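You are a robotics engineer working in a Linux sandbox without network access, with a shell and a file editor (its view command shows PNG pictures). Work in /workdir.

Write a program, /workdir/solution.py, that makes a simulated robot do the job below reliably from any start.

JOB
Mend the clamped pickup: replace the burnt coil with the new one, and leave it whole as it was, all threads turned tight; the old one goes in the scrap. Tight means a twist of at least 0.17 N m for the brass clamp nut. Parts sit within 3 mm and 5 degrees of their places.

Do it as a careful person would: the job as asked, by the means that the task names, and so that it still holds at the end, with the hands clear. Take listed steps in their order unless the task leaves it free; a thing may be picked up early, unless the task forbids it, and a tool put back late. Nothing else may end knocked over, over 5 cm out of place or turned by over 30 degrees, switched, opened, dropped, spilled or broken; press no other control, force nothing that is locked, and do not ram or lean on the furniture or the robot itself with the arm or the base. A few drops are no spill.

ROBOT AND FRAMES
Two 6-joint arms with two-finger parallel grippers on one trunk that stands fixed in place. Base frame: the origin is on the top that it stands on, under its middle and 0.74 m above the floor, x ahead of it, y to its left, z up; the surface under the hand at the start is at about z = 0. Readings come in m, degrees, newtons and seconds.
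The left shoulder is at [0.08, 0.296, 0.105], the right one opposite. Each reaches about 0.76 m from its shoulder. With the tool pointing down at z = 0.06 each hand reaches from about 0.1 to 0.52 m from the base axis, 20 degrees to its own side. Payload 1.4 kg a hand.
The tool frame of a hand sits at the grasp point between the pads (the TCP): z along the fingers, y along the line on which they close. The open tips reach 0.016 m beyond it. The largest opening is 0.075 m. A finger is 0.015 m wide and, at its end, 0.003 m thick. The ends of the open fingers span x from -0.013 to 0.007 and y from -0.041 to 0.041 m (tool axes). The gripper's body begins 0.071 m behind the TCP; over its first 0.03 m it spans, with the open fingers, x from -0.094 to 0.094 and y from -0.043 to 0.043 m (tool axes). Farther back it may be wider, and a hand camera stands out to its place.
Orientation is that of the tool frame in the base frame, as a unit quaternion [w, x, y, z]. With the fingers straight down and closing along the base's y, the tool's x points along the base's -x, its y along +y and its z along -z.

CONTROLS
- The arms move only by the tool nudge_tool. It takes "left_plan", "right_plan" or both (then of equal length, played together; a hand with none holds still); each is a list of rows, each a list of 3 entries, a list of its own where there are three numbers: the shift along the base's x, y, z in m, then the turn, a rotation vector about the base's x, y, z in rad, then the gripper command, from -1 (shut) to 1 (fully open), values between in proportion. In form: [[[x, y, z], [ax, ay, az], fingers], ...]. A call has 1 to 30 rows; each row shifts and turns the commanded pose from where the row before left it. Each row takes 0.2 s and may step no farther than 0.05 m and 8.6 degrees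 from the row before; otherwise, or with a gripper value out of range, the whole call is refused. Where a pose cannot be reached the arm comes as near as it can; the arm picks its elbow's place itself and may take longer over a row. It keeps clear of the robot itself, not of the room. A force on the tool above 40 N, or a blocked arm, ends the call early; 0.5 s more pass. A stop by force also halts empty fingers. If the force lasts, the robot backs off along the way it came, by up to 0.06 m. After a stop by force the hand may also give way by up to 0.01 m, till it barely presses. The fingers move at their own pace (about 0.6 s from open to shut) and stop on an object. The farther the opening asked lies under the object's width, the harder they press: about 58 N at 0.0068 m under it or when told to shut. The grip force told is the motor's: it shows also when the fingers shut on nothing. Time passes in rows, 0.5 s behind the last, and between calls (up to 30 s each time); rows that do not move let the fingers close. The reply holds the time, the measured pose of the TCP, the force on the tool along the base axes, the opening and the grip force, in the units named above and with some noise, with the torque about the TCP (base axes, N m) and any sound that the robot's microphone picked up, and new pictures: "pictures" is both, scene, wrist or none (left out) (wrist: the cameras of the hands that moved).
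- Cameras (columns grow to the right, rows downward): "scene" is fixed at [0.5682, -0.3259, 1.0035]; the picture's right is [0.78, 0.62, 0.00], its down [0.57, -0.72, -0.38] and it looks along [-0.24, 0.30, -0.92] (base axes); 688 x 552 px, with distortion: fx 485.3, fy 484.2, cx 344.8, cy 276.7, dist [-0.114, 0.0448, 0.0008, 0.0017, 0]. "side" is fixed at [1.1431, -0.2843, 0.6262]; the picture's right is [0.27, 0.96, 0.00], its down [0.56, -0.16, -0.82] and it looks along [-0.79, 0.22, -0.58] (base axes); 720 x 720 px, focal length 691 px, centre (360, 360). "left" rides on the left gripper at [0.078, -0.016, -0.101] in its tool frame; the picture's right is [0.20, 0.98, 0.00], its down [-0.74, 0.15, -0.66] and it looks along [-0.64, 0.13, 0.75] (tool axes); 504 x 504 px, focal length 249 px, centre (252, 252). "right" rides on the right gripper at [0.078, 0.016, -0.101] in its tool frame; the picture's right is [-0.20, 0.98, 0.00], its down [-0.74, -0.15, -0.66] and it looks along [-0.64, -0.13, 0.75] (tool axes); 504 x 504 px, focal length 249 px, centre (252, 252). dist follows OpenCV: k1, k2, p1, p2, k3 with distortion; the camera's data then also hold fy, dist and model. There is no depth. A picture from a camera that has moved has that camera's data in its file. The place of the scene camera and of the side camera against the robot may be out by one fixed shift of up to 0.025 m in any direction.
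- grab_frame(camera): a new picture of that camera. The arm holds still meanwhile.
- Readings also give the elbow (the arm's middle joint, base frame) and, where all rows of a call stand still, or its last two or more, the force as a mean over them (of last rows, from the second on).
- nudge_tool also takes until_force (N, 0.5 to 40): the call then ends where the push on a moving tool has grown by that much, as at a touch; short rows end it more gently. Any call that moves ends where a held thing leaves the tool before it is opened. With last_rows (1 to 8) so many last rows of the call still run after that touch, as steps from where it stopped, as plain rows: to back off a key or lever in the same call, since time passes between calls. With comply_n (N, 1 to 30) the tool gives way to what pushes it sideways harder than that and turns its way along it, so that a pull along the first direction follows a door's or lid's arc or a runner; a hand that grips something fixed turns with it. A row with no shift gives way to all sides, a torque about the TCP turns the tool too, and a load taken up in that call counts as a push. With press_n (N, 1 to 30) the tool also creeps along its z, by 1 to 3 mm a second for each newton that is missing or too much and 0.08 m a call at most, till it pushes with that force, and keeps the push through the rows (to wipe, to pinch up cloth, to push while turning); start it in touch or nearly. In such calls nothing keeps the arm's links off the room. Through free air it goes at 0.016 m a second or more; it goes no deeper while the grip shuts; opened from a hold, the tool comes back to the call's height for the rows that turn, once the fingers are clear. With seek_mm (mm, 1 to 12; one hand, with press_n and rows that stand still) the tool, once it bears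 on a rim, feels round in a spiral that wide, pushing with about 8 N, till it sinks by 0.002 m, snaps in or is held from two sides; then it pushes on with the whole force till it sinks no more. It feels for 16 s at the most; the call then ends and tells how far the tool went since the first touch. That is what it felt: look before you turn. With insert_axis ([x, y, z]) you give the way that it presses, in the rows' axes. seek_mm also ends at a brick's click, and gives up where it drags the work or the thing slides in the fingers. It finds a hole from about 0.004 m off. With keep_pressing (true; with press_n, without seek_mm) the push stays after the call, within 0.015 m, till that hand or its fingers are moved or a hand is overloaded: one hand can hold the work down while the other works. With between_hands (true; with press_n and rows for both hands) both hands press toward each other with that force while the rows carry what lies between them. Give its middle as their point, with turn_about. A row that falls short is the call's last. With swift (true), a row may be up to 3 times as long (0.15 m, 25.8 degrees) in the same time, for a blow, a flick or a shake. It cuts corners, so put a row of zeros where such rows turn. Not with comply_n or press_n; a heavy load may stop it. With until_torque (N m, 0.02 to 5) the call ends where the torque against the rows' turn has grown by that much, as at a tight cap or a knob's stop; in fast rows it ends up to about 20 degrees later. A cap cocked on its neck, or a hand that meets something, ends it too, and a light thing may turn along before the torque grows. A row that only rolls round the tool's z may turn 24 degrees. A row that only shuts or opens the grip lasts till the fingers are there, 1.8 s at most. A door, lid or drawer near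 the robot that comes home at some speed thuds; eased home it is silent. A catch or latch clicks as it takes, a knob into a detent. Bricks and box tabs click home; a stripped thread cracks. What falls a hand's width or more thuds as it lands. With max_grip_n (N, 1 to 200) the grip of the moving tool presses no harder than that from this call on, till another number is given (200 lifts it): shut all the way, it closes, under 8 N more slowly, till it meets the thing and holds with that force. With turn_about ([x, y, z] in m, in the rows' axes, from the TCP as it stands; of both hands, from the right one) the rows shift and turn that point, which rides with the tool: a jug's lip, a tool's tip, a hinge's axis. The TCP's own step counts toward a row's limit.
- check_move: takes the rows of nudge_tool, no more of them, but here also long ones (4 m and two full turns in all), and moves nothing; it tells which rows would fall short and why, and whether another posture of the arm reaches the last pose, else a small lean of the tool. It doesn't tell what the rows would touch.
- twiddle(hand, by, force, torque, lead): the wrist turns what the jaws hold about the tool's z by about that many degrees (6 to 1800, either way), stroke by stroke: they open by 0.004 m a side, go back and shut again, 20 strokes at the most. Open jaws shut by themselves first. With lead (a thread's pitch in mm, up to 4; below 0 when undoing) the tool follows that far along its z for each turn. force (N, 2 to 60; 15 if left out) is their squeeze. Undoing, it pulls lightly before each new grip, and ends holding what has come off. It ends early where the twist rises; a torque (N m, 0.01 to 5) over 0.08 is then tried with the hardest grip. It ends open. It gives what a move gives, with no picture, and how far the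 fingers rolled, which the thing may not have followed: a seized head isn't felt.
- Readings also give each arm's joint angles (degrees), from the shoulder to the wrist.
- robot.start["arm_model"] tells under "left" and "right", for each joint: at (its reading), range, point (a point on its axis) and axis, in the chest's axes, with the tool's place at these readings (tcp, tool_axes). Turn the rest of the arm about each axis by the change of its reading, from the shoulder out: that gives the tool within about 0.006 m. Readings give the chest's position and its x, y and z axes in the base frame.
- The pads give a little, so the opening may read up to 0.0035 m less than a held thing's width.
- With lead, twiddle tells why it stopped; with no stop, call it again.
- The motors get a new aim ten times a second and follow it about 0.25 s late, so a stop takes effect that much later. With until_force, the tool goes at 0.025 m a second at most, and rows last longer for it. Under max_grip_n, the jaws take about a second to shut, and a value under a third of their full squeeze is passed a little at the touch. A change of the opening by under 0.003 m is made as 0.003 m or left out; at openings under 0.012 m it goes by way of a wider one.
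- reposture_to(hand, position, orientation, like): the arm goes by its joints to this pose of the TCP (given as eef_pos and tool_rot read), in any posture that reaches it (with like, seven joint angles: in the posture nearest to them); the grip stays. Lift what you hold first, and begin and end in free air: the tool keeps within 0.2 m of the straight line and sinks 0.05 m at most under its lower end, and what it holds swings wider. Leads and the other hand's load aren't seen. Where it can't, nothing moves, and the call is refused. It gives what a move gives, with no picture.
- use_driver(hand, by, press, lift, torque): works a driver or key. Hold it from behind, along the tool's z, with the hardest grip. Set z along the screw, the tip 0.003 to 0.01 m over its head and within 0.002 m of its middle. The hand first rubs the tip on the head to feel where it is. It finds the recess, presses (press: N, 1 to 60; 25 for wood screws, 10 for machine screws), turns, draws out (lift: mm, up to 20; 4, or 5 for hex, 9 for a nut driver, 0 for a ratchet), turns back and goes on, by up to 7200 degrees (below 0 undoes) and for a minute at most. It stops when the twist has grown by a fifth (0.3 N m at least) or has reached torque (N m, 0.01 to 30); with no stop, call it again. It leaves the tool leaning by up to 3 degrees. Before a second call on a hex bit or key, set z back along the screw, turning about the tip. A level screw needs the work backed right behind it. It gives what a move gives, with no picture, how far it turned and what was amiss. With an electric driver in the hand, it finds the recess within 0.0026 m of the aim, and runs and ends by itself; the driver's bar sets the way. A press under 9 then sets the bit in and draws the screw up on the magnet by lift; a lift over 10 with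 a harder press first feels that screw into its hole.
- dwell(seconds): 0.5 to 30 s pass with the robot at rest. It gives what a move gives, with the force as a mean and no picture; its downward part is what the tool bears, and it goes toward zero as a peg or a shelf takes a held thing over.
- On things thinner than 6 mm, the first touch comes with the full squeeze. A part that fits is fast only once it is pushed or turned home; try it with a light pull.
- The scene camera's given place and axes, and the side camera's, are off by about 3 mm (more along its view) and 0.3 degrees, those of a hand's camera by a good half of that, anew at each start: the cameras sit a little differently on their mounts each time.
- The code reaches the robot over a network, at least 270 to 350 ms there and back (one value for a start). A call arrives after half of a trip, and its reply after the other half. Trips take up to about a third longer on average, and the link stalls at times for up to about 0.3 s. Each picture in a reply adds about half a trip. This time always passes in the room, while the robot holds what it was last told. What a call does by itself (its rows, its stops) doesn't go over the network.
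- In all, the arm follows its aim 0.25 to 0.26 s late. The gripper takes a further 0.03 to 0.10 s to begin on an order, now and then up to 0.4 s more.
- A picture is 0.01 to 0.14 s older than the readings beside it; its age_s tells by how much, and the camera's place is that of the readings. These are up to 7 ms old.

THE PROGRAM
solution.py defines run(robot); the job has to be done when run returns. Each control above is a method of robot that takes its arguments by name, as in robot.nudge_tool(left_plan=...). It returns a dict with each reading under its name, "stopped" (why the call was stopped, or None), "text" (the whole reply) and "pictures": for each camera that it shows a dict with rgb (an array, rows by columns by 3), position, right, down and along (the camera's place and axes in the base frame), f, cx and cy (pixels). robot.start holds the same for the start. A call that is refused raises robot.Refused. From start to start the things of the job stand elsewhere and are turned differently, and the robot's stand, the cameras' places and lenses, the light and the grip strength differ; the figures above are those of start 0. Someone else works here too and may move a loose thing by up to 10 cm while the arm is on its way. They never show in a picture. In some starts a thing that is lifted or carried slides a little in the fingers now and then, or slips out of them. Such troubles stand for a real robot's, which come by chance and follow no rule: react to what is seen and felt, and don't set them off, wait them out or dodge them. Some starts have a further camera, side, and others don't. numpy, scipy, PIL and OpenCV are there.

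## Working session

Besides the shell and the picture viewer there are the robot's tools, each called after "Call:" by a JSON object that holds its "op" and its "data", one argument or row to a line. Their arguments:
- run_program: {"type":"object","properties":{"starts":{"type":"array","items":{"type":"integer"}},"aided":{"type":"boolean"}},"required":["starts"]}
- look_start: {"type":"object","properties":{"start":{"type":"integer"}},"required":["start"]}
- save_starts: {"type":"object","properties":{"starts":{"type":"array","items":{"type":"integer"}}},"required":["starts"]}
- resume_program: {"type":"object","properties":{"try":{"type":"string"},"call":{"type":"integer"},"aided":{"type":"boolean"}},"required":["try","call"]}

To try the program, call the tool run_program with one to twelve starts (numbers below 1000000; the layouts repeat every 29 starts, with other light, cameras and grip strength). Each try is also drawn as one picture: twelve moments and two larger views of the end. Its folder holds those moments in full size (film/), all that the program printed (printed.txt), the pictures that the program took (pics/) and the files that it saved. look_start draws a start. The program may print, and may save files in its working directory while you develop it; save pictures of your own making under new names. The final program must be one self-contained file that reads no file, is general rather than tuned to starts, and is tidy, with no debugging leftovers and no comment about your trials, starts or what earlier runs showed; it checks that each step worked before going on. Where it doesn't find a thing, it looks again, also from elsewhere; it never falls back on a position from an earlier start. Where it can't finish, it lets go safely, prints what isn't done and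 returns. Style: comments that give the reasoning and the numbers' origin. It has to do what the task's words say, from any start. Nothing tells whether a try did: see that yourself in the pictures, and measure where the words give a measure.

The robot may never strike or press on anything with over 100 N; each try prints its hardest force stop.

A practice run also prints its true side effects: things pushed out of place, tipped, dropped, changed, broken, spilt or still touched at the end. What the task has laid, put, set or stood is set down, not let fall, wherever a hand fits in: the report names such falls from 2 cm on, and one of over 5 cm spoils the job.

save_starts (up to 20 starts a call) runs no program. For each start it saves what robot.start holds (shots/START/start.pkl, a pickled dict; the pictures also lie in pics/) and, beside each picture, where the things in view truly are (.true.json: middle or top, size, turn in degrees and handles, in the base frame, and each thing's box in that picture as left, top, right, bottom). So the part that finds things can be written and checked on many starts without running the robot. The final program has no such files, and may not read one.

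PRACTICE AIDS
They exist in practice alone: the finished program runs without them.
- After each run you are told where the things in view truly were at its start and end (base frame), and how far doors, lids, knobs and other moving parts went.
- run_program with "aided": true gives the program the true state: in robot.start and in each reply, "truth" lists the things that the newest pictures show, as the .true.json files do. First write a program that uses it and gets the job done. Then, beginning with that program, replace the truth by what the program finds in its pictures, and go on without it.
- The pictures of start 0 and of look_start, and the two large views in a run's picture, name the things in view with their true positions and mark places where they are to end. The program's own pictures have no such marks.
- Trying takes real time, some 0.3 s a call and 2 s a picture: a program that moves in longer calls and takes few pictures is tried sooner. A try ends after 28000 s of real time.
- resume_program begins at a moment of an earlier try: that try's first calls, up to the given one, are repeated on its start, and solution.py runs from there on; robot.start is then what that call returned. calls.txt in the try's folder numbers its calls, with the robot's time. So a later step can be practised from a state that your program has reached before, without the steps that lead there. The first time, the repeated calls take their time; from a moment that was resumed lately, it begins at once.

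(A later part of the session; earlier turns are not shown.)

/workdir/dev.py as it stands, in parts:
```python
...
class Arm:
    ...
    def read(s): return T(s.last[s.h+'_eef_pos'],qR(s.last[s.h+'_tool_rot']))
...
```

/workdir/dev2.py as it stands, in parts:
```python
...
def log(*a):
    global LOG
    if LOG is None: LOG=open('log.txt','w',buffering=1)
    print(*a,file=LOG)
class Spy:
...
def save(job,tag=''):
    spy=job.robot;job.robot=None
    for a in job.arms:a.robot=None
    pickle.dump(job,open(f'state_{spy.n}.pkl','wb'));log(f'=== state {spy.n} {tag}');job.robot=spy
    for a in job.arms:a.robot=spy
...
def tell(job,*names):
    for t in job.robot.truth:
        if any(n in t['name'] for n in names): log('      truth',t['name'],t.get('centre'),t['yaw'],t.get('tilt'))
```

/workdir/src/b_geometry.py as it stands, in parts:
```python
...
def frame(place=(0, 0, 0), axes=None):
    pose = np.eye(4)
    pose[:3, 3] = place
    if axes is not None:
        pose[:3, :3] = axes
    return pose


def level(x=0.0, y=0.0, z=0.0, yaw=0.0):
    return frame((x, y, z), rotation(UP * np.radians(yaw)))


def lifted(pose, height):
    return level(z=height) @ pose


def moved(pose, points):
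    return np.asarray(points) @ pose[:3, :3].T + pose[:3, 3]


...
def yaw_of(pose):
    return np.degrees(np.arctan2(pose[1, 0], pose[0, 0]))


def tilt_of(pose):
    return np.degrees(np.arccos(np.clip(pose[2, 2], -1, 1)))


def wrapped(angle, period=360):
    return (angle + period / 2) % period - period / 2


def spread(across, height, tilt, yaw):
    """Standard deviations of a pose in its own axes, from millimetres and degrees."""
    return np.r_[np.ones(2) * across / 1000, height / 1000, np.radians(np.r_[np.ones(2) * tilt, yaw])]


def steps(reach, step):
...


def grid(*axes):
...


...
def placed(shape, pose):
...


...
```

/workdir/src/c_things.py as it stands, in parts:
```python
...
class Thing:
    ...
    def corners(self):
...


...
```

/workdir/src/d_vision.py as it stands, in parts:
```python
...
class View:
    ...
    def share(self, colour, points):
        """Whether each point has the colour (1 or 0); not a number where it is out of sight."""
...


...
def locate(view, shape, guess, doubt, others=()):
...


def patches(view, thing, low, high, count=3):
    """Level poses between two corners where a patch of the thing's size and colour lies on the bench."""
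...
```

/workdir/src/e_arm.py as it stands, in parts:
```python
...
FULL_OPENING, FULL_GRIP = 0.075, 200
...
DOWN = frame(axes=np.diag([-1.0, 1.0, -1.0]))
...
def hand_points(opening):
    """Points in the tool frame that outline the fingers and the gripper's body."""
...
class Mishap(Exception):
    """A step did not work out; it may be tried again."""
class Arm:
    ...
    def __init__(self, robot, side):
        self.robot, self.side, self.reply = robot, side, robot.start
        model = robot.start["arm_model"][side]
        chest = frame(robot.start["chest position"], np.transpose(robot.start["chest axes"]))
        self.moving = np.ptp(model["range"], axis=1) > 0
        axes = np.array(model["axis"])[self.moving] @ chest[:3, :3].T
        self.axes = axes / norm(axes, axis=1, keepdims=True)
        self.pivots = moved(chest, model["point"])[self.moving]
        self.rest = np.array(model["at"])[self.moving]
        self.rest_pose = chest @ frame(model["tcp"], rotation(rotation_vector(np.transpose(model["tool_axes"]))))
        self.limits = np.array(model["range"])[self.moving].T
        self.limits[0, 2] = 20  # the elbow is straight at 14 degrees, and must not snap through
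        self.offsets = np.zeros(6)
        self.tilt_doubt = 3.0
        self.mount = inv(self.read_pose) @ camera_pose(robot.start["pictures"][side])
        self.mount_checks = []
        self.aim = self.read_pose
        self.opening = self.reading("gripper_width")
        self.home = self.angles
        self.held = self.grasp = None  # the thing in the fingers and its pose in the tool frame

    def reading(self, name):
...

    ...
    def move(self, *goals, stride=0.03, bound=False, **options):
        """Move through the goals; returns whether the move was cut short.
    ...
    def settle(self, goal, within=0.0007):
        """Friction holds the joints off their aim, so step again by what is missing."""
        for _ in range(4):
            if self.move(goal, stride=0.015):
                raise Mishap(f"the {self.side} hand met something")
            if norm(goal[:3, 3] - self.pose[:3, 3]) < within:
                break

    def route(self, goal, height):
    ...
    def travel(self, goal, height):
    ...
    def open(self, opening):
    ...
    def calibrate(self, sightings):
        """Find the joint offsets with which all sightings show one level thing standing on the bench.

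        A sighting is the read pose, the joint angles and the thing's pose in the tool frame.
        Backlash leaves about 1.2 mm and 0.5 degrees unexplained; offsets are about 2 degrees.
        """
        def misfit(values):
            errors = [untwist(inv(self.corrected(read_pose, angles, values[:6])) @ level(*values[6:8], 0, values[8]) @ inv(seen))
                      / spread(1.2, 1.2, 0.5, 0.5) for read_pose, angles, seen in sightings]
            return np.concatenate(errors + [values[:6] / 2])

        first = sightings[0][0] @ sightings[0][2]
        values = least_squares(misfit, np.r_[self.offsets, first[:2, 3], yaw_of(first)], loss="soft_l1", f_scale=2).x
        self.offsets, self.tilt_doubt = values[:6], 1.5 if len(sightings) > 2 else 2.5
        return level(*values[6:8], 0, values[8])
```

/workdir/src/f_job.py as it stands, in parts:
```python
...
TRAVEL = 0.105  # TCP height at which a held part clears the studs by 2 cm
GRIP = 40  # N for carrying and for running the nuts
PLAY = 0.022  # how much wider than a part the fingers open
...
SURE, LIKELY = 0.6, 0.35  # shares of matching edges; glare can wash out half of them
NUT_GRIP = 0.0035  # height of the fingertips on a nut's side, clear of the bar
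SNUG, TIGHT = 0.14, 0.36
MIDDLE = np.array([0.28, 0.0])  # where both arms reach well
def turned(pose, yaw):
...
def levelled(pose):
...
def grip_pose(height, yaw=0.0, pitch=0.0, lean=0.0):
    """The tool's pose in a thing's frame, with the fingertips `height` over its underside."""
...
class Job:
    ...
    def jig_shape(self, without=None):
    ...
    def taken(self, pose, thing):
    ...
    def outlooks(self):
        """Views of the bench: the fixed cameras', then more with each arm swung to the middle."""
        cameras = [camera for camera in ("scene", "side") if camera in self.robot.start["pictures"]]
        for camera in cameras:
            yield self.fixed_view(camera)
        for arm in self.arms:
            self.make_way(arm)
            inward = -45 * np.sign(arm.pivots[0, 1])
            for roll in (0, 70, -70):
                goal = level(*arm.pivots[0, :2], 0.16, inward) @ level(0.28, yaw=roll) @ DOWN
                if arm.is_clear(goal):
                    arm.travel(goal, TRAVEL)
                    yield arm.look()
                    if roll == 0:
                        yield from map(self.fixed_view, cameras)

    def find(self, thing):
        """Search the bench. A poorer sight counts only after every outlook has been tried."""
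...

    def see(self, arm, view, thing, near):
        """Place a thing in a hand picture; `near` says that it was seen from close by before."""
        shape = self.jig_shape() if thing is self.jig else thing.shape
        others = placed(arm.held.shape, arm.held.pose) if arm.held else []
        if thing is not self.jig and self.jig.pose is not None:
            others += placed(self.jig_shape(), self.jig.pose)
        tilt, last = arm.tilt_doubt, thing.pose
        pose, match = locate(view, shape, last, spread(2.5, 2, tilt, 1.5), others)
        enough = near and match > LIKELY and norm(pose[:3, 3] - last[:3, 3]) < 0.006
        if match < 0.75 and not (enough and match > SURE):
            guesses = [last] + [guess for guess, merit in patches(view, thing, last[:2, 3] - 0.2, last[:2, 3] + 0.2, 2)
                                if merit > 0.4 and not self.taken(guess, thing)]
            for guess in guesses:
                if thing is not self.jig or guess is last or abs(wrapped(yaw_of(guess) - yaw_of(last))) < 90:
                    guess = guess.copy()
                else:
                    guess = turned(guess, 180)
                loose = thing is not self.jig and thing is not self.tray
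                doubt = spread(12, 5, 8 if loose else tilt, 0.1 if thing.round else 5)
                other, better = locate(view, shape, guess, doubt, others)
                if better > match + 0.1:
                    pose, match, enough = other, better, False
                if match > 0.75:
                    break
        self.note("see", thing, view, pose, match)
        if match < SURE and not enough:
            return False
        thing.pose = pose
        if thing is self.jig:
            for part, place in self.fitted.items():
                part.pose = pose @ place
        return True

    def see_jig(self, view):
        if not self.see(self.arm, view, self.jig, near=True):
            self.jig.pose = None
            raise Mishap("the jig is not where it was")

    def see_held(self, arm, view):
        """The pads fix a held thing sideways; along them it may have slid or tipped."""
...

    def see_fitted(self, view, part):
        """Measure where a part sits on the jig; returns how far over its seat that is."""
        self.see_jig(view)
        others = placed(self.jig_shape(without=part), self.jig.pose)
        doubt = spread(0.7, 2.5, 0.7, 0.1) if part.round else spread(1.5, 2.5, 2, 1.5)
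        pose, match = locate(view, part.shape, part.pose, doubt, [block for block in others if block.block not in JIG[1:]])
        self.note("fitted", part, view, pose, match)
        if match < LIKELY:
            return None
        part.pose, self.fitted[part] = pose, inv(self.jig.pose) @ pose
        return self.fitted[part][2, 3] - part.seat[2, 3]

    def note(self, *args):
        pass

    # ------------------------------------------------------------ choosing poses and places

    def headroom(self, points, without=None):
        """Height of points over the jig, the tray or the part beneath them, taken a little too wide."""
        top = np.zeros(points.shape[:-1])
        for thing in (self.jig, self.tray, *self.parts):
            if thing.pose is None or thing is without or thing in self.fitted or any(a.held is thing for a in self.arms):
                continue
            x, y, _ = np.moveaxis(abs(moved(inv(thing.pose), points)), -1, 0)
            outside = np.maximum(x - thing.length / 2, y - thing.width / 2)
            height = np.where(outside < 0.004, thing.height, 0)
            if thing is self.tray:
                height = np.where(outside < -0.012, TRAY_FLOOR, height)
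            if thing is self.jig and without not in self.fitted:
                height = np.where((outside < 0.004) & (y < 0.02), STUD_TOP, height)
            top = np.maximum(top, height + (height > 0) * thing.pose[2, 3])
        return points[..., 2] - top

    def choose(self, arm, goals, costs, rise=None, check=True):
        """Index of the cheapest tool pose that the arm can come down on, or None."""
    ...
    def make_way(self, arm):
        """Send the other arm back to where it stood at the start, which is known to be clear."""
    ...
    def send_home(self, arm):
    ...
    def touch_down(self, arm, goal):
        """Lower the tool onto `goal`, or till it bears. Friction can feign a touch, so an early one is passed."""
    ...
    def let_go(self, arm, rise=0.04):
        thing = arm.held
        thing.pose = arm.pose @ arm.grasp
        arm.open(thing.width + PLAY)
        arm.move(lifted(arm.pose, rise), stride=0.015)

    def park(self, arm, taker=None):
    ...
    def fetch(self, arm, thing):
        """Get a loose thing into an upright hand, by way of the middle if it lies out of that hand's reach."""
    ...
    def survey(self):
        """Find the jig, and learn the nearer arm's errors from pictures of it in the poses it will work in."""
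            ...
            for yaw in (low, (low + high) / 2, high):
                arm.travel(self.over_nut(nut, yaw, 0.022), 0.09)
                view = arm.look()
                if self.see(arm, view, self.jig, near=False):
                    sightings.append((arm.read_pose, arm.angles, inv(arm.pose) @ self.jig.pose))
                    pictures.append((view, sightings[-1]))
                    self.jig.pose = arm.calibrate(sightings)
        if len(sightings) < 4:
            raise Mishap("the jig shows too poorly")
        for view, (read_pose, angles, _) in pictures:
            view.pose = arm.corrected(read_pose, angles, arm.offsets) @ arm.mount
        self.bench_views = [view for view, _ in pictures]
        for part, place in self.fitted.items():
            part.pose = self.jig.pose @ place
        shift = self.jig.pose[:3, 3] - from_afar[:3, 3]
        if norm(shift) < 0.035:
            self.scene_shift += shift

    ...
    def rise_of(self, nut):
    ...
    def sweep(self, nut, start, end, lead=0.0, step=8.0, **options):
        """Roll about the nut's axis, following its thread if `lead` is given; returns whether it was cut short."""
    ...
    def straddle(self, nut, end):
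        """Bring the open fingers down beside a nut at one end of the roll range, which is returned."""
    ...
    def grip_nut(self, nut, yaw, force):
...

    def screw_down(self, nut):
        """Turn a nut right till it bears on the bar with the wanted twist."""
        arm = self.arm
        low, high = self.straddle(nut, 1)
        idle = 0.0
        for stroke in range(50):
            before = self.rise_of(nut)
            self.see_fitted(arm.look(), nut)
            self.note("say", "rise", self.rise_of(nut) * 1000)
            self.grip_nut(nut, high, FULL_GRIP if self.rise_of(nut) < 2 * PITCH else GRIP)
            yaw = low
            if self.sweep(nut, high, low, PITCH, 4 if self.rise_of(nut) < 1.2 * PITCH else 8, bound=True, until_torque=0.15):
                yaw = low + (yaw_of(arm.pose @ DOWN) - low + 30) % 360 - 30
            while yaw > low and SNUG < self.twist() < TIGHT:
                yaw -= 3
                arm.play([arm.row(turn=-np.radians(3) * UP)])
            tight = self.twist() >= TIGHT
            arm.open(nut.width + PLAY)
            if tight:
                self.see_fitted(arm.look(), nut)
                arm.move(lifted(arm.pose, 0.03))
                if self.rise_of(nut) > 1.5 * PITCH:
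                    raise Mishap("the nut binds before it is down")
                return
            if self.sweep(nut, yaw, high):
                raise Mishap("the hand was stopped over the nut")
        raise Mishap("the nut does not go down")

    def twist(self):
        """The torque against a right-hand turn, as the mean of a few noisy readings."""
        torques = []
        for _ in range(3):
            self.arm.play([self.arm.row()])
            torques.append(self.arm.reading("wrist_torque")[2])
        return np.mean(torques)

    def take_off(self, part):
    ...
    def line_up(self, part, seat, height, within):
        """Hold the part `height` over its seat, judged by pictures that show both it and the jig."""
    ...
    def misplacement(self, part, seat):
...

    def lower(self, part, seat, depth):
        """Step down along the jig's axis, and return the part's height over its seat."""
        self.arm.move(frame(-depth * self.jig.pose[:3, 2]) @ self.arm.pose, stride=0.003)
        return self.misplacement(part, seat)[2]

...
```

View /workdir/v/a.png

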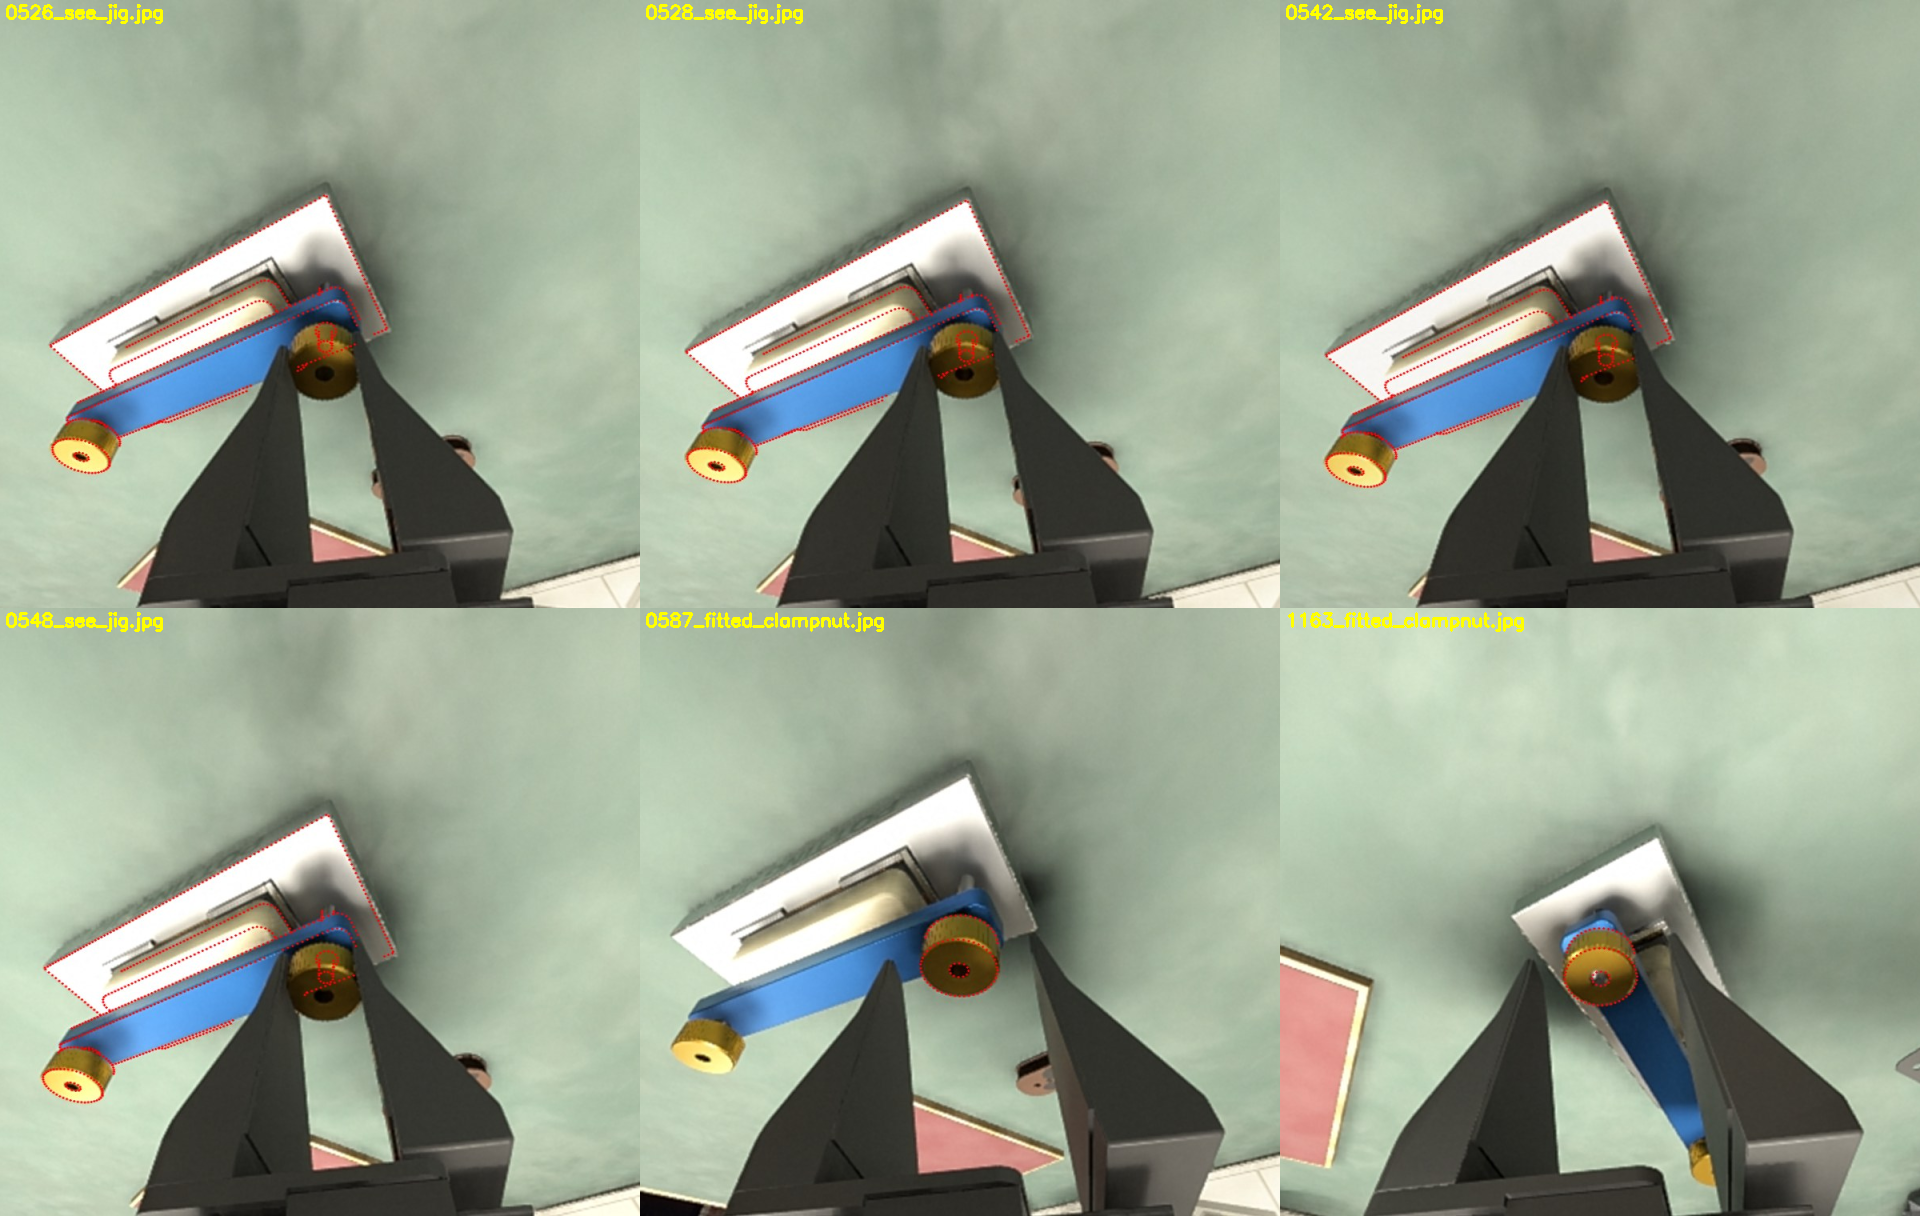

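```bash
cd /workdir; python3 - <<'E'
p='src/e_arm.py';s=open(p).read()
s=s.replace('''        self.tilt_doubt = 3.0
''','''        self.calibrated = False
''')
s=s.replace('''        self.offsets, self.tilt_doubt = values[:6], 1.5 if len(sightings) > 2 else 2.5
''','''        self.offsets = values[:6]
''')
s=s.replace('''            if norm(goal[:3, 3] - self.pose[:3, 3]) < within:
                break
''','''            missing = goal[:3, 3] - self.pose[:3, 3]
            if self.reading("contact_force")[2] > 10 and missing[2] < 0:  # it stands on something: ease off
                self.move(lifted(self.pose, 0.004))
                break
            if norm(missing) < within:
                break
''')
open(p,'w').write(s)

p='src/f_job.py';s=open(p).read()
a=s.index('    def see(self, arm');b=s.index('    def see_jig(')
s=s[:a]+'''    def see(self, arm, view, thing, near):
        """Place a thing in a hand picture; `near` says that it was seen from close by before."""
        shape = self.jig_shape() if thing is self.jig else thing.shape
        others = placed(arm.held.shape, arm.held.pose) if arm.held else []
        if thing is not self.jig and self.jig.pose is not None:
            others += placed(self.jig_shape(), self.jig.pose)
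        # One picture tells depth and tilt poorly, so a calibrated arm is trusted for them.
        last = levelled(thing.pose) if tilt_of(thing.pose) < 7 else thing.pose
        height, tilt = (2, 0.6) if arm.calibrated else (3, 3)
        if arm.calibrated and thing is self.jig:
            last[2, 3], height, tilt = 0, 0.6, 0.25
        pose, match = locate(view, shape, last, spread(2.5, height, tilt, 1.5), others)
        enough = near and match > LIKELY and norm(pose[:3, 3] - last[:3, 3]) < 0.006
        if match < 0.75 and not (enough and match > SURE):
            guesses = [guess for guess, merit in patches(view, thing, last[:2, 3] - 0.2, last[:2, 3] + 0.2, 2)
                       if merit > 0.4 and not self.taken(guess, thing)]
            doubt = spread(12, 5, 8, 0.1 if thing.round else 5)
            if thing is self.jig:
                doubt = spread(12, height if arm.calibrated else 6, tilt, 5)
            if thing is self.tray:
                doubt = spread(15, 12, 3, 5)
            for guess in [last] + guesses:
                guess = turned(guess, 180 * (abs(wrapped(yaw_of(guess) - yaw_of(last))) > 90))
                other, better = locate(view, shape, guess, doubt, others)
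                if better > match + 0.1:
                    pose, match, enough = other, better, False
                if match > 0.75:
                    break
        self.note("see", thing, view, pose, match)
        if match < SURE and not enough:
            return False
        thing.pose = pose
        if thing is self.jig:
            for part, place in self.fitted.items():
                part.pose = pose @ place
        return True

'''+s[b:]
a=s.index('    def see_fitted(');b=s.index('    def note(')
s=s[:a]+'''    def see_fitted(self, view, part):
        """Measure how a part sits on the jig; returns its pose in the jig's frame, or None if it is not there."""
        self.see_jig(view)
        others = placed(self.jig_shape(without=part)[len(JIG):], self.jig.pose)
        doubt = spread(0.4, 2.5, 0.4, 0.1) if part.round else spread(1.5, 2.5, 1.5, 1.5)
        pose, match = locate(view, part.shape, part.pose, doubt, others)
        self.note("fitted", part, view, pose, match)
        if match < LIKELY:
            return None
        place = inv(self.jig.pose) @ pose
        # A nut is free only along its stud; the other parts lie flat and have some play sideways.
        self.fitted[part] = (level(*part.seat[:2, 3], place[2, 3]) if part.round
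                             else level(*place[:2, 3], part.seat[2, 3], yaw_of(place)))
        return place

'''+s[b:]
s=s.replace('''        self.make_way(arm)
        for near in (False, True):''','''        self.make_way(arm)
        arm.calibrated = False
        for near in (False, True):''')
s=s.replace('''            raise Mishap("the jig shows too poorly")
''','''            raise Mishap("the jig shows too poorly")
        arm.calibrated = True
''')
s=s.replace('''            if thing is self.tray:
                height = np.where(outside < -0.012, TRAY_FLOOR, height)
''','')

a=s.index('    def screw_down(');b=s.index('    def twist(')
s=s[:a]+'''    def run_down(self, nut):
        """Turn a nut right till it is about a turn short of the bar; pressed at one end alone, the bar would tip."""
        low, high = self.straddle(nut, 1)
        to_go = self.rise_of(nut) - PITCH
        for _ in range(40):
            self.see_fitted(self.arm.look(), nut)
            # The thread may catch late, and then the picture knows better than the count.
            to_go = max(to_go, self.rise_of(nut) - 1.7 * PITCH)
            self.note("say", "rise", self.rise_of(nut) * 1000, to_go * 1000)
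            if to_go < 0.2 * PITCH:
                return
            end = max(low, high - 360 * to_go / PITCH)
            self.grip_nut(nut, high, GRIP)
            if self.sweep(nut, high, end, PITCH, bound=True, until_torque=0.2):
                end = self.heading(low)
                if self.rise_of(nut) < 2 * PITCH:
                    to_go = 0
            to_go -= PITCH * (high - end) / 360
            self.arm.open(nut.width + PLAY)
            if self.sweep(nut, end, high):
                raise Mishap("the hand was stopped over the nut")
        raise Mishap("the nut does not go down")

    def heading(self, low):
        return low + (yaw_of(self.arm.pose @ DOWN) - low + 45) % 360 - 45

    def draw_up(self, nut):
        """Give a nut up to a third of a turn; returns whether it got tight."""
        low, high = self.straddle(nut, 1)
        low = max(low, high - 112)
        self.note("say", "rise", self.rise_of(nut) * 1000)
        self.grip_nut(nut, high, FULL_GRIP)
        tight = False
        # The robot's stop on torque lets go of the twist, so the rest is wound up step by step and read.
        if self.sweep(nut, high, low, PITCH, 4, bound=True, until_torque=0.15):
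            for yaw in np.arange(self.heading(low), low, -3):
                self.sweep(nut, yaw, yaw - 3, bound=True)
                tight = self.arm.reading("wrist_torque")[2] > TIGHT - 0.05 and self.twist() > TIGHT
                if tight:
                    break
        self.arm.open(nut.width + PLAY)
        self.arm.move(lifted(self.arm.pose, 0.025))
        return tight

    def tighten(self):
        """Draw the nuts up in turn, till one after the other has been found tight."""
        found_tight = 0
        for visit in range(30):
            found_tight = found_tight + 1 if self.draw_up(self.nuts[visit % 2]) else 0
            if found_tight == 3:
                return
        raise Mishap("the nuts do not get tight")

'''+s[b:]
a=s.index('    def lower(')
s=s[:a]+'''    def bring_over(self, part):
        """Carry the held part over its place on the jig, and return that place."""
        arm = self.arm
        yaws = range(0, 360, 15) if part.round else (0, 180)
        seats = [turned(lifted(part.seat, THREAD_LENGTH * part.round), yaw) for yaw in yaws]
        for _ in range(4):
            goals = [self.jig.pose @ lifted(seat, STUD_TOP + 0.012 - seat[2, 3]) @ inv(arm.grasp) for seat in seats]
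            if part.round:  # with the jig lying across the picture, all of it shows
                costs = [abs((inv(self.jig.pose) @ goal)[0, 0]) for goal in goals]
            else:
                costs = np.multiply(yaws, part is not self.coil)
            index = self.choose(arm, goals, costs)
            if index is None:
                raise Mishap(f"the {part.name} cannot be held over the jig")
            arm.travel(goals[index], TRAVEL)
            if norm(self.misplacement(part, seats[index])[:2]) < 0.01:
                return seats[index]
        raise Mishap("the jig does not hold still in the pictures")

    def slip_on(self, part, seat):
        """Lower the held part onto its seat. After a miss, aim a little to each side in turn."""
        arm = self.arm
        entry = part.entry - THREAD_LENGTH * part.round
        for x, y in 0.0008 * np.array([(0, 0), (0, 0), (1, 0), (-1, 0), (0, 1), (0, -1), (2, 0), (-2, 0), (0, 0)]):
            self.line_up(part, seat @ level(x, y), entry + 0.004, 0.0006)
            for _ in range(3):  # friction may feign a touch on the way
                depth = (inv(self.jig.pose @ seat) @ part.pose)[2, 3] + 0.003
                arm.move(frame(-depth * self.jig.pose[:3, 2]) @ arm.pose, stride=0.003, until_force=5)
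                height = self.misplacement(part, seat)[2]
                if height < 0.003:
                    return
                if height > entry - 0.003 and arm.reading("contact_force")[2] > 2:
                    break
            arm.move(lifted(arm.pose, entry + 0.004 - height), stride=0.005)
        raise Mishap(f"the {part.name} does not go on")

    def sits(self, part):
        """Whether a picture shows the part on its seat; a nut may be anywhere on its thread."""
        place = self.see_fitted(self.arm.look(), part)
        if place is None:
            return False
        x, y, z = place[:3, 3] - part.seat[:3, 3]
        askew = 0 if part.round else max(abs(wrapped(yaw_of(place), 180)), tilt_of(place))
        return np.hypot(x, y) < 0.0027 and z < 0.0027 + THREAD_LENGTH * part.round and askew < 4

    def put_on(self, part):
        if self.arm.held is not part:
            self.fetch(self.arm, part)
        seat = self.bring_over(part)
        self.slip_on(part, seat)
        self.let_go(self.arm, 0.02)
        self.fitted[part] = seat
        if not self.sits(part):
            raise Mishap(f"the {part.name} does not sit right")

    # ------------------------------------------------------------ the scrap tray

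    def into_tray(self, arm, grasp, check=True):
        """The tool pose that holds the burnt coil lowest in the tray and its cost, or None.

        A far tray is reached only with the hand slanted outward.
        """
        away = self.tray.pose[:2, 3] - arm.pivots[0, :2]
        bearing = np.degrees(np.arctan2(away[1], away[0])) - yaw_of(self.tray.pose)
        hand = hand_points(self.burnt.width + PLAY)
        goals, costs = [], []
        for slant, roll, x, y in grid(np.arange(0, 71, 10), steps(120, 15), steps(0.04, 0.01), steps(0.02, 0.01)).reshape(-1, 4):
            tool = frame(axes=Rotation.from_euler("ZYZ", [bearing, -slant, roll], degrees=True).as_matrix()) @ DOWN
            tool = frame([x, y, 0] - (tool @ grasp)[:3, 3]) @ tool
            coil, points = moved(tool @ grasp, self.burnt.corners()), moved(tool, hand)
            inside = np.array([self.tray.length, self.tray.width]) / 2 - 0.003
            spare = (inside - abs(coil[:, :2])).min()
            if spare > 0.008:
                beneath = np.where((inside - abs(points[:, :2])).min(axis=1) > 0.008, TRAY_FLOOR, TRAY_RIM + 0.003)
                height = max(TRAY_FLOOR - coil[:, 2].min(), (beneath - points[:, 2]).max())
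                goals.append(self.tray.pose @ lifted(tool, height))
                costs.append(height / 0.01 + slant / 40 - spare / 0.02)
        index = self.choose(arm, goals, costs, 0.06, check) if goals else None
        return None if index is None else (goals[index], costs[index])

    def scrap(self):
        """Lay the burnt coil in the tray, and see that it is there."""
        coil, tray = self.burnt, self.tray
        if tray.pose is None:
            self.find(tray)
        plans = [(self.into_tray(arm, inv(grip_pose(0.002)), check=False), arm) for arm in self.arms]
        plans = [(plan[1], arm) for plan, arm in plans if plan]
        if not plans:
            tray.pose = None
            raise Mishap("the scrap tray is out of reach")
        arm = min(plans, key=lambda pair: pair[0])[1]
        if arm.held is not coil:
            self.fetch(arm, coil)
        for look in range(5):
            before, plan = tray.pose, self.into_tray(arm, arm.grasp)
            if plan is None:
                raise Mishap("the scrap tray is out of reach")
            arm.travel(lifted(plan[0], 0.04 if look else 0.07), TRAVEL)
            view = arm.look()
            self.see_held(arm, view)
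            if not self.see(arm, view, tray, near=look > 0):
                tray.pose = None
                raise Mishap("the scrap tray is not where it was")
            if look and norm(tray.pose[:3, 3] - before[:3, 3]) < 0.012:
                break
        goal = tray.pose @ inv(before) @ plan[0]
        arm.settle(lifted(goal, 0.025), 0.002)
        self.touch_down(arm, goal)
        self.let_go(arm, 0.07)
        view = arm.look()
        self.see(arm, view, tray, near=True)
        floor = moved(tray.pose, grid(steps(0.066, 0.003), steps(0.046, 0.003), 0.012).reshape(-1, 3))
        area = np.nansum(view.share(scorched, floor)) * 0.003 ** 2
        self.note("say", "area", area / (coil.length * coil.width))
        if area < 0.3 * coil.length * coil.width:
            coil.pose = None
            raise Mishap("the burnt coil is not in the scrap tray")
'''
s=s.replace('''        arm.move(lifted(arm.pose, rise), stride=0.015)
''','''        arm.move(lifted(arm.pose @ level(z=-rise / 2), rise / 2), stride=0.015)
''')
s=s.replace("SNUG, TIGHT = 0.14, 0.36","TIGHT = 0.34")
open(p,'w').write(s)
E
cat > solution.py <<'E'
import sys;sys.path.insert(0,'/workdir')
from dev2 import *
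def run(robot):
    job=Job(Spy(robot));job.survey();log('offsets',job.arm.offsets,job.arm.mount[:3,3]*1000,job.scene_shift*1000);save(job,'surveyed')
    job.find(job.coil)
    for p in (*job.nuts,job.bar,job.cover,job.burnt):
        job.take_off(p);tell(job,p.name.split()[-1],'jig');save(job,'off '+p.name)
    for p in (job.coil,job.cover,job.bar):
        job.put_on(p);tell(job,p.name.split()[-1],'jig');save(job,'on '+p.name)
    for p in job.nuts:
        job.put_on(p);tell(job,p.name.split()[-1],'jig');save(job,'on '+p.name)
        job.run_down(p);tell(job,'nut','jig');save(job,'down '+p.name)
    job.tighten();tell(job,'nut','jig','bar');save(job,'tight')
    job.scrap();save(job,'scrap')
    for a in job.arms: job.send_home(a)
E
```

```text
(no output)
```

Call:
{"op": "run_program", "data": {
  "starts": [17,2,5,0],
  "aided": true
}}

```text
start 17: the program crashed; ended at 1499 s after 744 calls; force stops 0; side effects: none; picture: runs/015_start17/film.png
truly, at the start (base frame, m): potting jig middle [0.266, -0.18, 0.033], turned -23.0 degrees; magnet plate middle [0.266, -0.18, 0.028], turned -23.0 degrees; new coil middle [0.403, -0.053, 0.016], turned 124.0 degrees; cream pickup cover middle [0.266, -0.18, 0.034], turned -23.0 degrees; blue clamp bar middle [0.266, -0.18, 0.048], turned -23.0 degrees; brass clamp nut middle [0.209, -0.155, 0.059], turned -23.0 degrees; brass clamp nut middle [0.323, -0.204, 0.059], turned -23.0 degrees; scrap top [0.78, 0.054, 0.004], turned 0.0 degrees; pickup leaflet middle [0.398, 0.34, 0.133], turned -6.0 degrees; coil board middle [0.528, 0.004, 0.005], turned 1.0 degrees; scrap tray middle [0.78, 0.054, 0.013], turned 0.0 degrees
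truly, at the end (base frame, m): potting jig middle [0.264, -0.181, 0.033], turned -22.0 degrees; magnet plate middle [0.264, -0.181, 0.028], turned -22.0 degrees; new coil middle [0.264, -0.182, 0.031], turned 158.0 degrees; cream pickup cover middle [0.263, -0.182, 0.034], turned -22.0 degrees; blue clamp bar middle [0.263, -0.182, 0.048], turned -22.0 degrees; brass clamp nut middle [0.207, -0.157, 0.058], turned -151.0 degrees; brass clamp nut middle [0.322, -0.204, 0.059], turned 77.0 degrees; burnt coil middle [0.286, 0.037, 0.007], turned -8.0 degrees; scrap top [0.78, 0.054, 0.004], turned 0.0 degrees; pickup leaflet middle [0.398, 0.34, 0.133], turned -6.0 degrees; coil board middle [0.528, 0.004, 0.005], turned 1.0 degrees; grey t-shirt middle [-0.156, -0.185, 0.041], its own corners (two of the hem, then the upper outer ends) [[-0.2, -0.321, 0.002], [-0.174, -0.185, 0.001], [-0.079, -0.271, 0.003], [-0.235, -0.255, 0.001]], the middle of its top edge [-0.147, -0.046, 0.009], 13% lying open; blue cloth middle [-0.143, 0.066, 0.019], its own corners [[-0.13, 0.016, 0.001], [-0.055, 0.078, 0.001], [-0.076, 0.085, 0.063], [-0.281, 0.106, 0.001]], 24% lying open; scrap tray middle [0.78, 0.054, 0.013], turned 0.0 degrees
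Traceback (most recent call last):
  File "solution.py", line 12, in run
    job.run_down(p);tell(job,'nut','jig');save(job,'down '+p.name)
    ~~~~~~~~~~~~^^^
  File "/workdir/src/f_job.py", line 493, in run_down
    raise Mishap("the nut does not go down")
core.Mishap: the nut does not go down

start 2: the program crashed; ended at 1642 s after 849 calls; force stops 0; side effects: none; picture: runs/015_start2/film.png
truly, at the start (base frame, m): potting jig middle [0.302, 0.216, 0.033], turned -119.0 degrees; magnet plate middle [0.302, 0.216, 0.028], turned -119.0 degrees; new coil middle [0.243, 0.061, 0.016], turned 139.0 degrees; cream pickup cover middle [0.302, 0.216, 0.034], turned -119.0 degrees; blue clamp bar middle [0.302, 0.216, 0.048], turned -119.0 degrees; brass clamp nut middle [0.332, 0.27, 0.059], turned -119.0 degrees; brass clamp nut middle [0.272, 0.162, 0.059], turned -119.0 degrees; scrap top [0.369, -0.284, 0.004], turned -115.0 degrees; scrap tray middle [0.369, -0.284, 0.013], turned -115.0 degrees; pickup leaflet middle [0.609, 0.078, 0.133], turned -85.0 degrees; coil board middle [0.294, -0.022, 0.005], turned -89.0 degrees; blue cloth middle [0.366, 0.643, 0.019], its own corners [[0.316, 0.63, 0.001], [0.378, 0.555, 0.001], [0.385, 0.576, 0.063], [0.406, 0.781, 0.001]], 24% lying open
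truly, at the end (base frame, m): potting jig middle [0.302, 0.217, 0.033], turned -120.0 degrees; magnet plate middle [0.302, 0.217, 0.028], turned -120.0 degrees; new coil middle [0.302, 0.217, 0.031], turned -119.0 degrees; cream pickup cover middle [0.302, 0.217, 0.034], turned -120.0 degrees; blue clamp bar middle [0.303, 0.215, 0.047], turned -120.0 degrees; brass clamp nut middle [0.333, 0.271, 0.058], turned 21.0 degrees; brass clamp nut middle [0.272, 0.163, 0.058], turned 28.0 degrees; burnt coil middle [0.301, -0.002, 0.016], turned -149.0 degrees; scrap top [0.369, -0.284, 0.004], turned -115.0 degrees; coil board middle [0.294, -0.022, 0.005], turned -89.0 degrees; pickup leaflet middle [0.609, 0.078, 0.133], turned -85.0 degrees; scrap tray middle [0.369, -0.284, 0.013], turned -115.0 degrees; blue cloth middle [0.366, 0.643, 0.019], its own corners [[0.316, 0.63, 0.001], [0.378, 0.555, 0.001], [0.385, 0.576, 0.063], [0.406, 0.781, 0.001]], 24% lying open
Traceback (most recent call last):
  File "solution.py", line 14, in run
    job.scrap();save(job,'scrap')
    ~~~~~~~~~^^
  File "/workdir/src/f_job.py", line 652, in scrap
    self.fetch(arm, coil)
    ~~~~~~~~~~^^^^^^^^^^^
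  File "/workdir/src/f_job.py", line 351, in fetch
    return self.take(arm, thing)
           ~~~~~~~~~^^^^^^^^^^^^
  File "/workdir/src/f_job.py", line 277, in take
    raise Mishap(f"the {arm.side} hand cannot get at the {thing.name}")
core.Mishap: the right hand cannot get at the burnt coil

start 5: the program crashed; ended at 734 s after 339 calls; force stops 0; side effects: none; picture: runs/015_start5/film.png
truly, at the start (base frame, m): potting jig middle [0.188, 0.111, 0.033], turned -27.0 degrees; magnet plate middle [0.188, 0.111, 0.028], turned -27.0 degrees; new coil middle [0.276, -0.197, 0.016], turned -12.0 degrees; cream pickup cover middle [0.188, 0.111, 0.034], turned -27.0 degrees; blue clamp bar middle [0.188, 0.111, 0.048], turned -27.0 degrees; brass clamp nut middle [0.133, 0.139, 0.059], turned -27.0 degrees; brass clamp nut middle [0.243, 0.082, 0.059], turned -27.0 degrees; scrap top [0.399, -0.37, 0.004], turned -76.0 degrees; scrap tray middle [0.399, -0.37, 0.013], turned -76.0 degrees; coil board middle [0.301, -0.12, 0.005], turned -94.0 degrees; blue cloth middle [0.366, 0.543, 0.019], its own corners [[0.316, 0.53, 0.001], [0.378, 0.455, 0.001], [0.385, 0.476, 0.063], [0.406, 0.681, 0.001]], 24% lying open; pickup leaflet middle [0.604, 0.07, 0.133], turned -94.0 degrees; grey t-shirt middle [0.115, 0.556, 0.041], its own corners (two of the hem, then the upper outer ends) [[-0.021, 0.6, 0.002], [0.115, 0.574, 0.001], [0.029, 0.479, 0.003], [0.045, 0.635, 0.001]], the middle of its top edge [0.254, 0.547, 0.009], 13% lying open
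truly, at the end (base frame, m): potting jig middle [0.19, 0.118, 0.033], turned -32.0 degrees; magnet plate middle [0.191, 0.117, 0.028], turned -32.0 degrees; new coil middle [0.36, -0.053, 0.016], turned 34.0 degrees; cream pickup cover middle [0.152, 0.001, 0.009], turned -31.0 degrees; blue clamp bar middle [0.242, 0.19, 0.005], turned -32.0 degrees; brass clamp nut middle [0.102, 0.071, 0.006], turned -134.0 degrees; brass clamp nut middle [0.312, 0.059, 0.006], turned -166.0 degrees; burnt coil middle [0.264, -0.029, 0.016], turned -32.0 degrees; scrap top [0.399, -0.37, 0.004], turned -76.0 degrees; coil board middle [0.301, -0.12, 0.005], turned -94.0 degrees; pickup leaflet middle [0.604, 0.07, 0.133], turned -94.0 degrees; blue cloth middle [0.366, 0.543, 0.019], its own corners [[0.316, 0.53, 0.001], [0.378, 0.455, 0.001], [0.385, 0.476, 0.063], [0.406, 0.681, 0.001]], 24% lying open; scrap tray middle [0.399, -0.37, 0.013], turned -76.0 degrees; grey t-shirt middle [0.115, 0.556, 0.041], its own corners (two of the hem, then the upper outer ends) [[-0.021, 0.6, 0.002], [0.115, 0.574, 0.001], [0.029, 0.479, 0.003], [0.045, 0.635, 0.001]], the middle of its top edge [0.254, 0.547, 0.009], 13% lying open
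Traceback (most recent call last):
  File "solution.py", line 9, in run
    job.put_on(p);tell(job,p.name.split()[-1],'jig');save(job,'on '+p.name)
    ~~~~~~~~~~^^^
  File "/workdir/src/f_job.py", line 607, in put_on
    self.fetch(self.arm, part)
    ~~~~~~~~~~^^^^^^^^^^^^^^^^
  File "/workdir/src/f_job.py", line 360, in fetch
    raise Mishap(f"the {thing.name} is out of reach")
core.Mishap: the new coil is out of reach

start 0: the program crashed; ended at 810 s after 405 calls; force stops 0; side effects: none; picture: runs/015_start0/film.png
truly, at the start (base frame, m): potting jig middle [0.134, -0.131, 0.033], turned -43.0 degrees; magnet plate middle [0.134, -0.131, 0.028], turned -43.0 degrees; new coil middle [0.553, -0.064, 0.016], turned 44.0 degrees; cream pickup cover middle [0.134, -0.131, 0.034], turned -43.0 degrees; blue clamp bar middle [0.134, -0.131, 0.048], turned -43.0 degrees; brass clamp nut middle [0.089, -0.089, 0.059], turned -43.0 degrees; brass clamp nut middle [0.18, -0.173, 0.059], turned -43.0 degrees; scrap top [0.713, 0.106, 0.004], turned -20.0 degrees; pickup leaflet middle [0.381, 0.344, 0.133], turned -3.0 degrees; coil board middle [0.454, -0.003, 0.005], turned 9.0 degrees; scrap tray middle [0.713, 0.106, 0.013], turned -20.0 degrees
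truly, at the end (base frame, m): potting jig middle [0.134, -0.131, 0.033], turned -43.0 degrees; magnet plate middle [0.134, -0.131, 0.028], turned -43.0 degrees; new coil middle [0.5, -0.006, 0.016], turned 62.0 degrees; cream pickup cover middle [0.025, -0.162, 0.009], turned -27.0 degrees; blue clamp bar middle [0.224, -0.064, 0.005], turned -73.0 degrees; brass clamp nut middle [0.154, -0.024, 0.006], turned -100.0 degrees; brass clamp nut middle [0.237, -0.223, 0.006], turned -91.0 degrees; burnt coil middle [0.294, -0.006, 0.007], turned -73.0 degrees; scrap top [0.713, 0.106, 0.004], turned -20.0 degrees; coil board middle [0.456, -0.003, 0.005], turned 9.0 degrees; pickup leaflet middle [0.381, 0.344, 0.133], turned -3.0 degrees; scrap tray middle [0.713, 0.106, 0.013], turned -20.0 degrees
Traceback (most recent call last):
  File "solution.py", line 9, in run
    job.put_on(p);tell(job,p.name.split()[-1],'jig');save(job,'on '+p.name)
    ~~~~~~~~~~^^^
  File "/workdir/src/f_job.py", line 607, in put_on
    self.fetch(self.arm, part)
    ~~~~~~~~~~^^^^^^^^^^^^^^^^
  File "/workdir/src/f_job.py", line 357, in fetch
    self.take(helpers[0], thing, slanted=True)
    ~~~~~~~~~^^^^^^^^^^^^^^^^^^^^^^^^^^^^^^^^^
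  File "/workdir/src/f_job.py", line 277, in take
    raise Mishap(f"the {arm.side} hand cannot get at the {thing.name}")
core.Mishap: the right hand cannot get at the new coil
```

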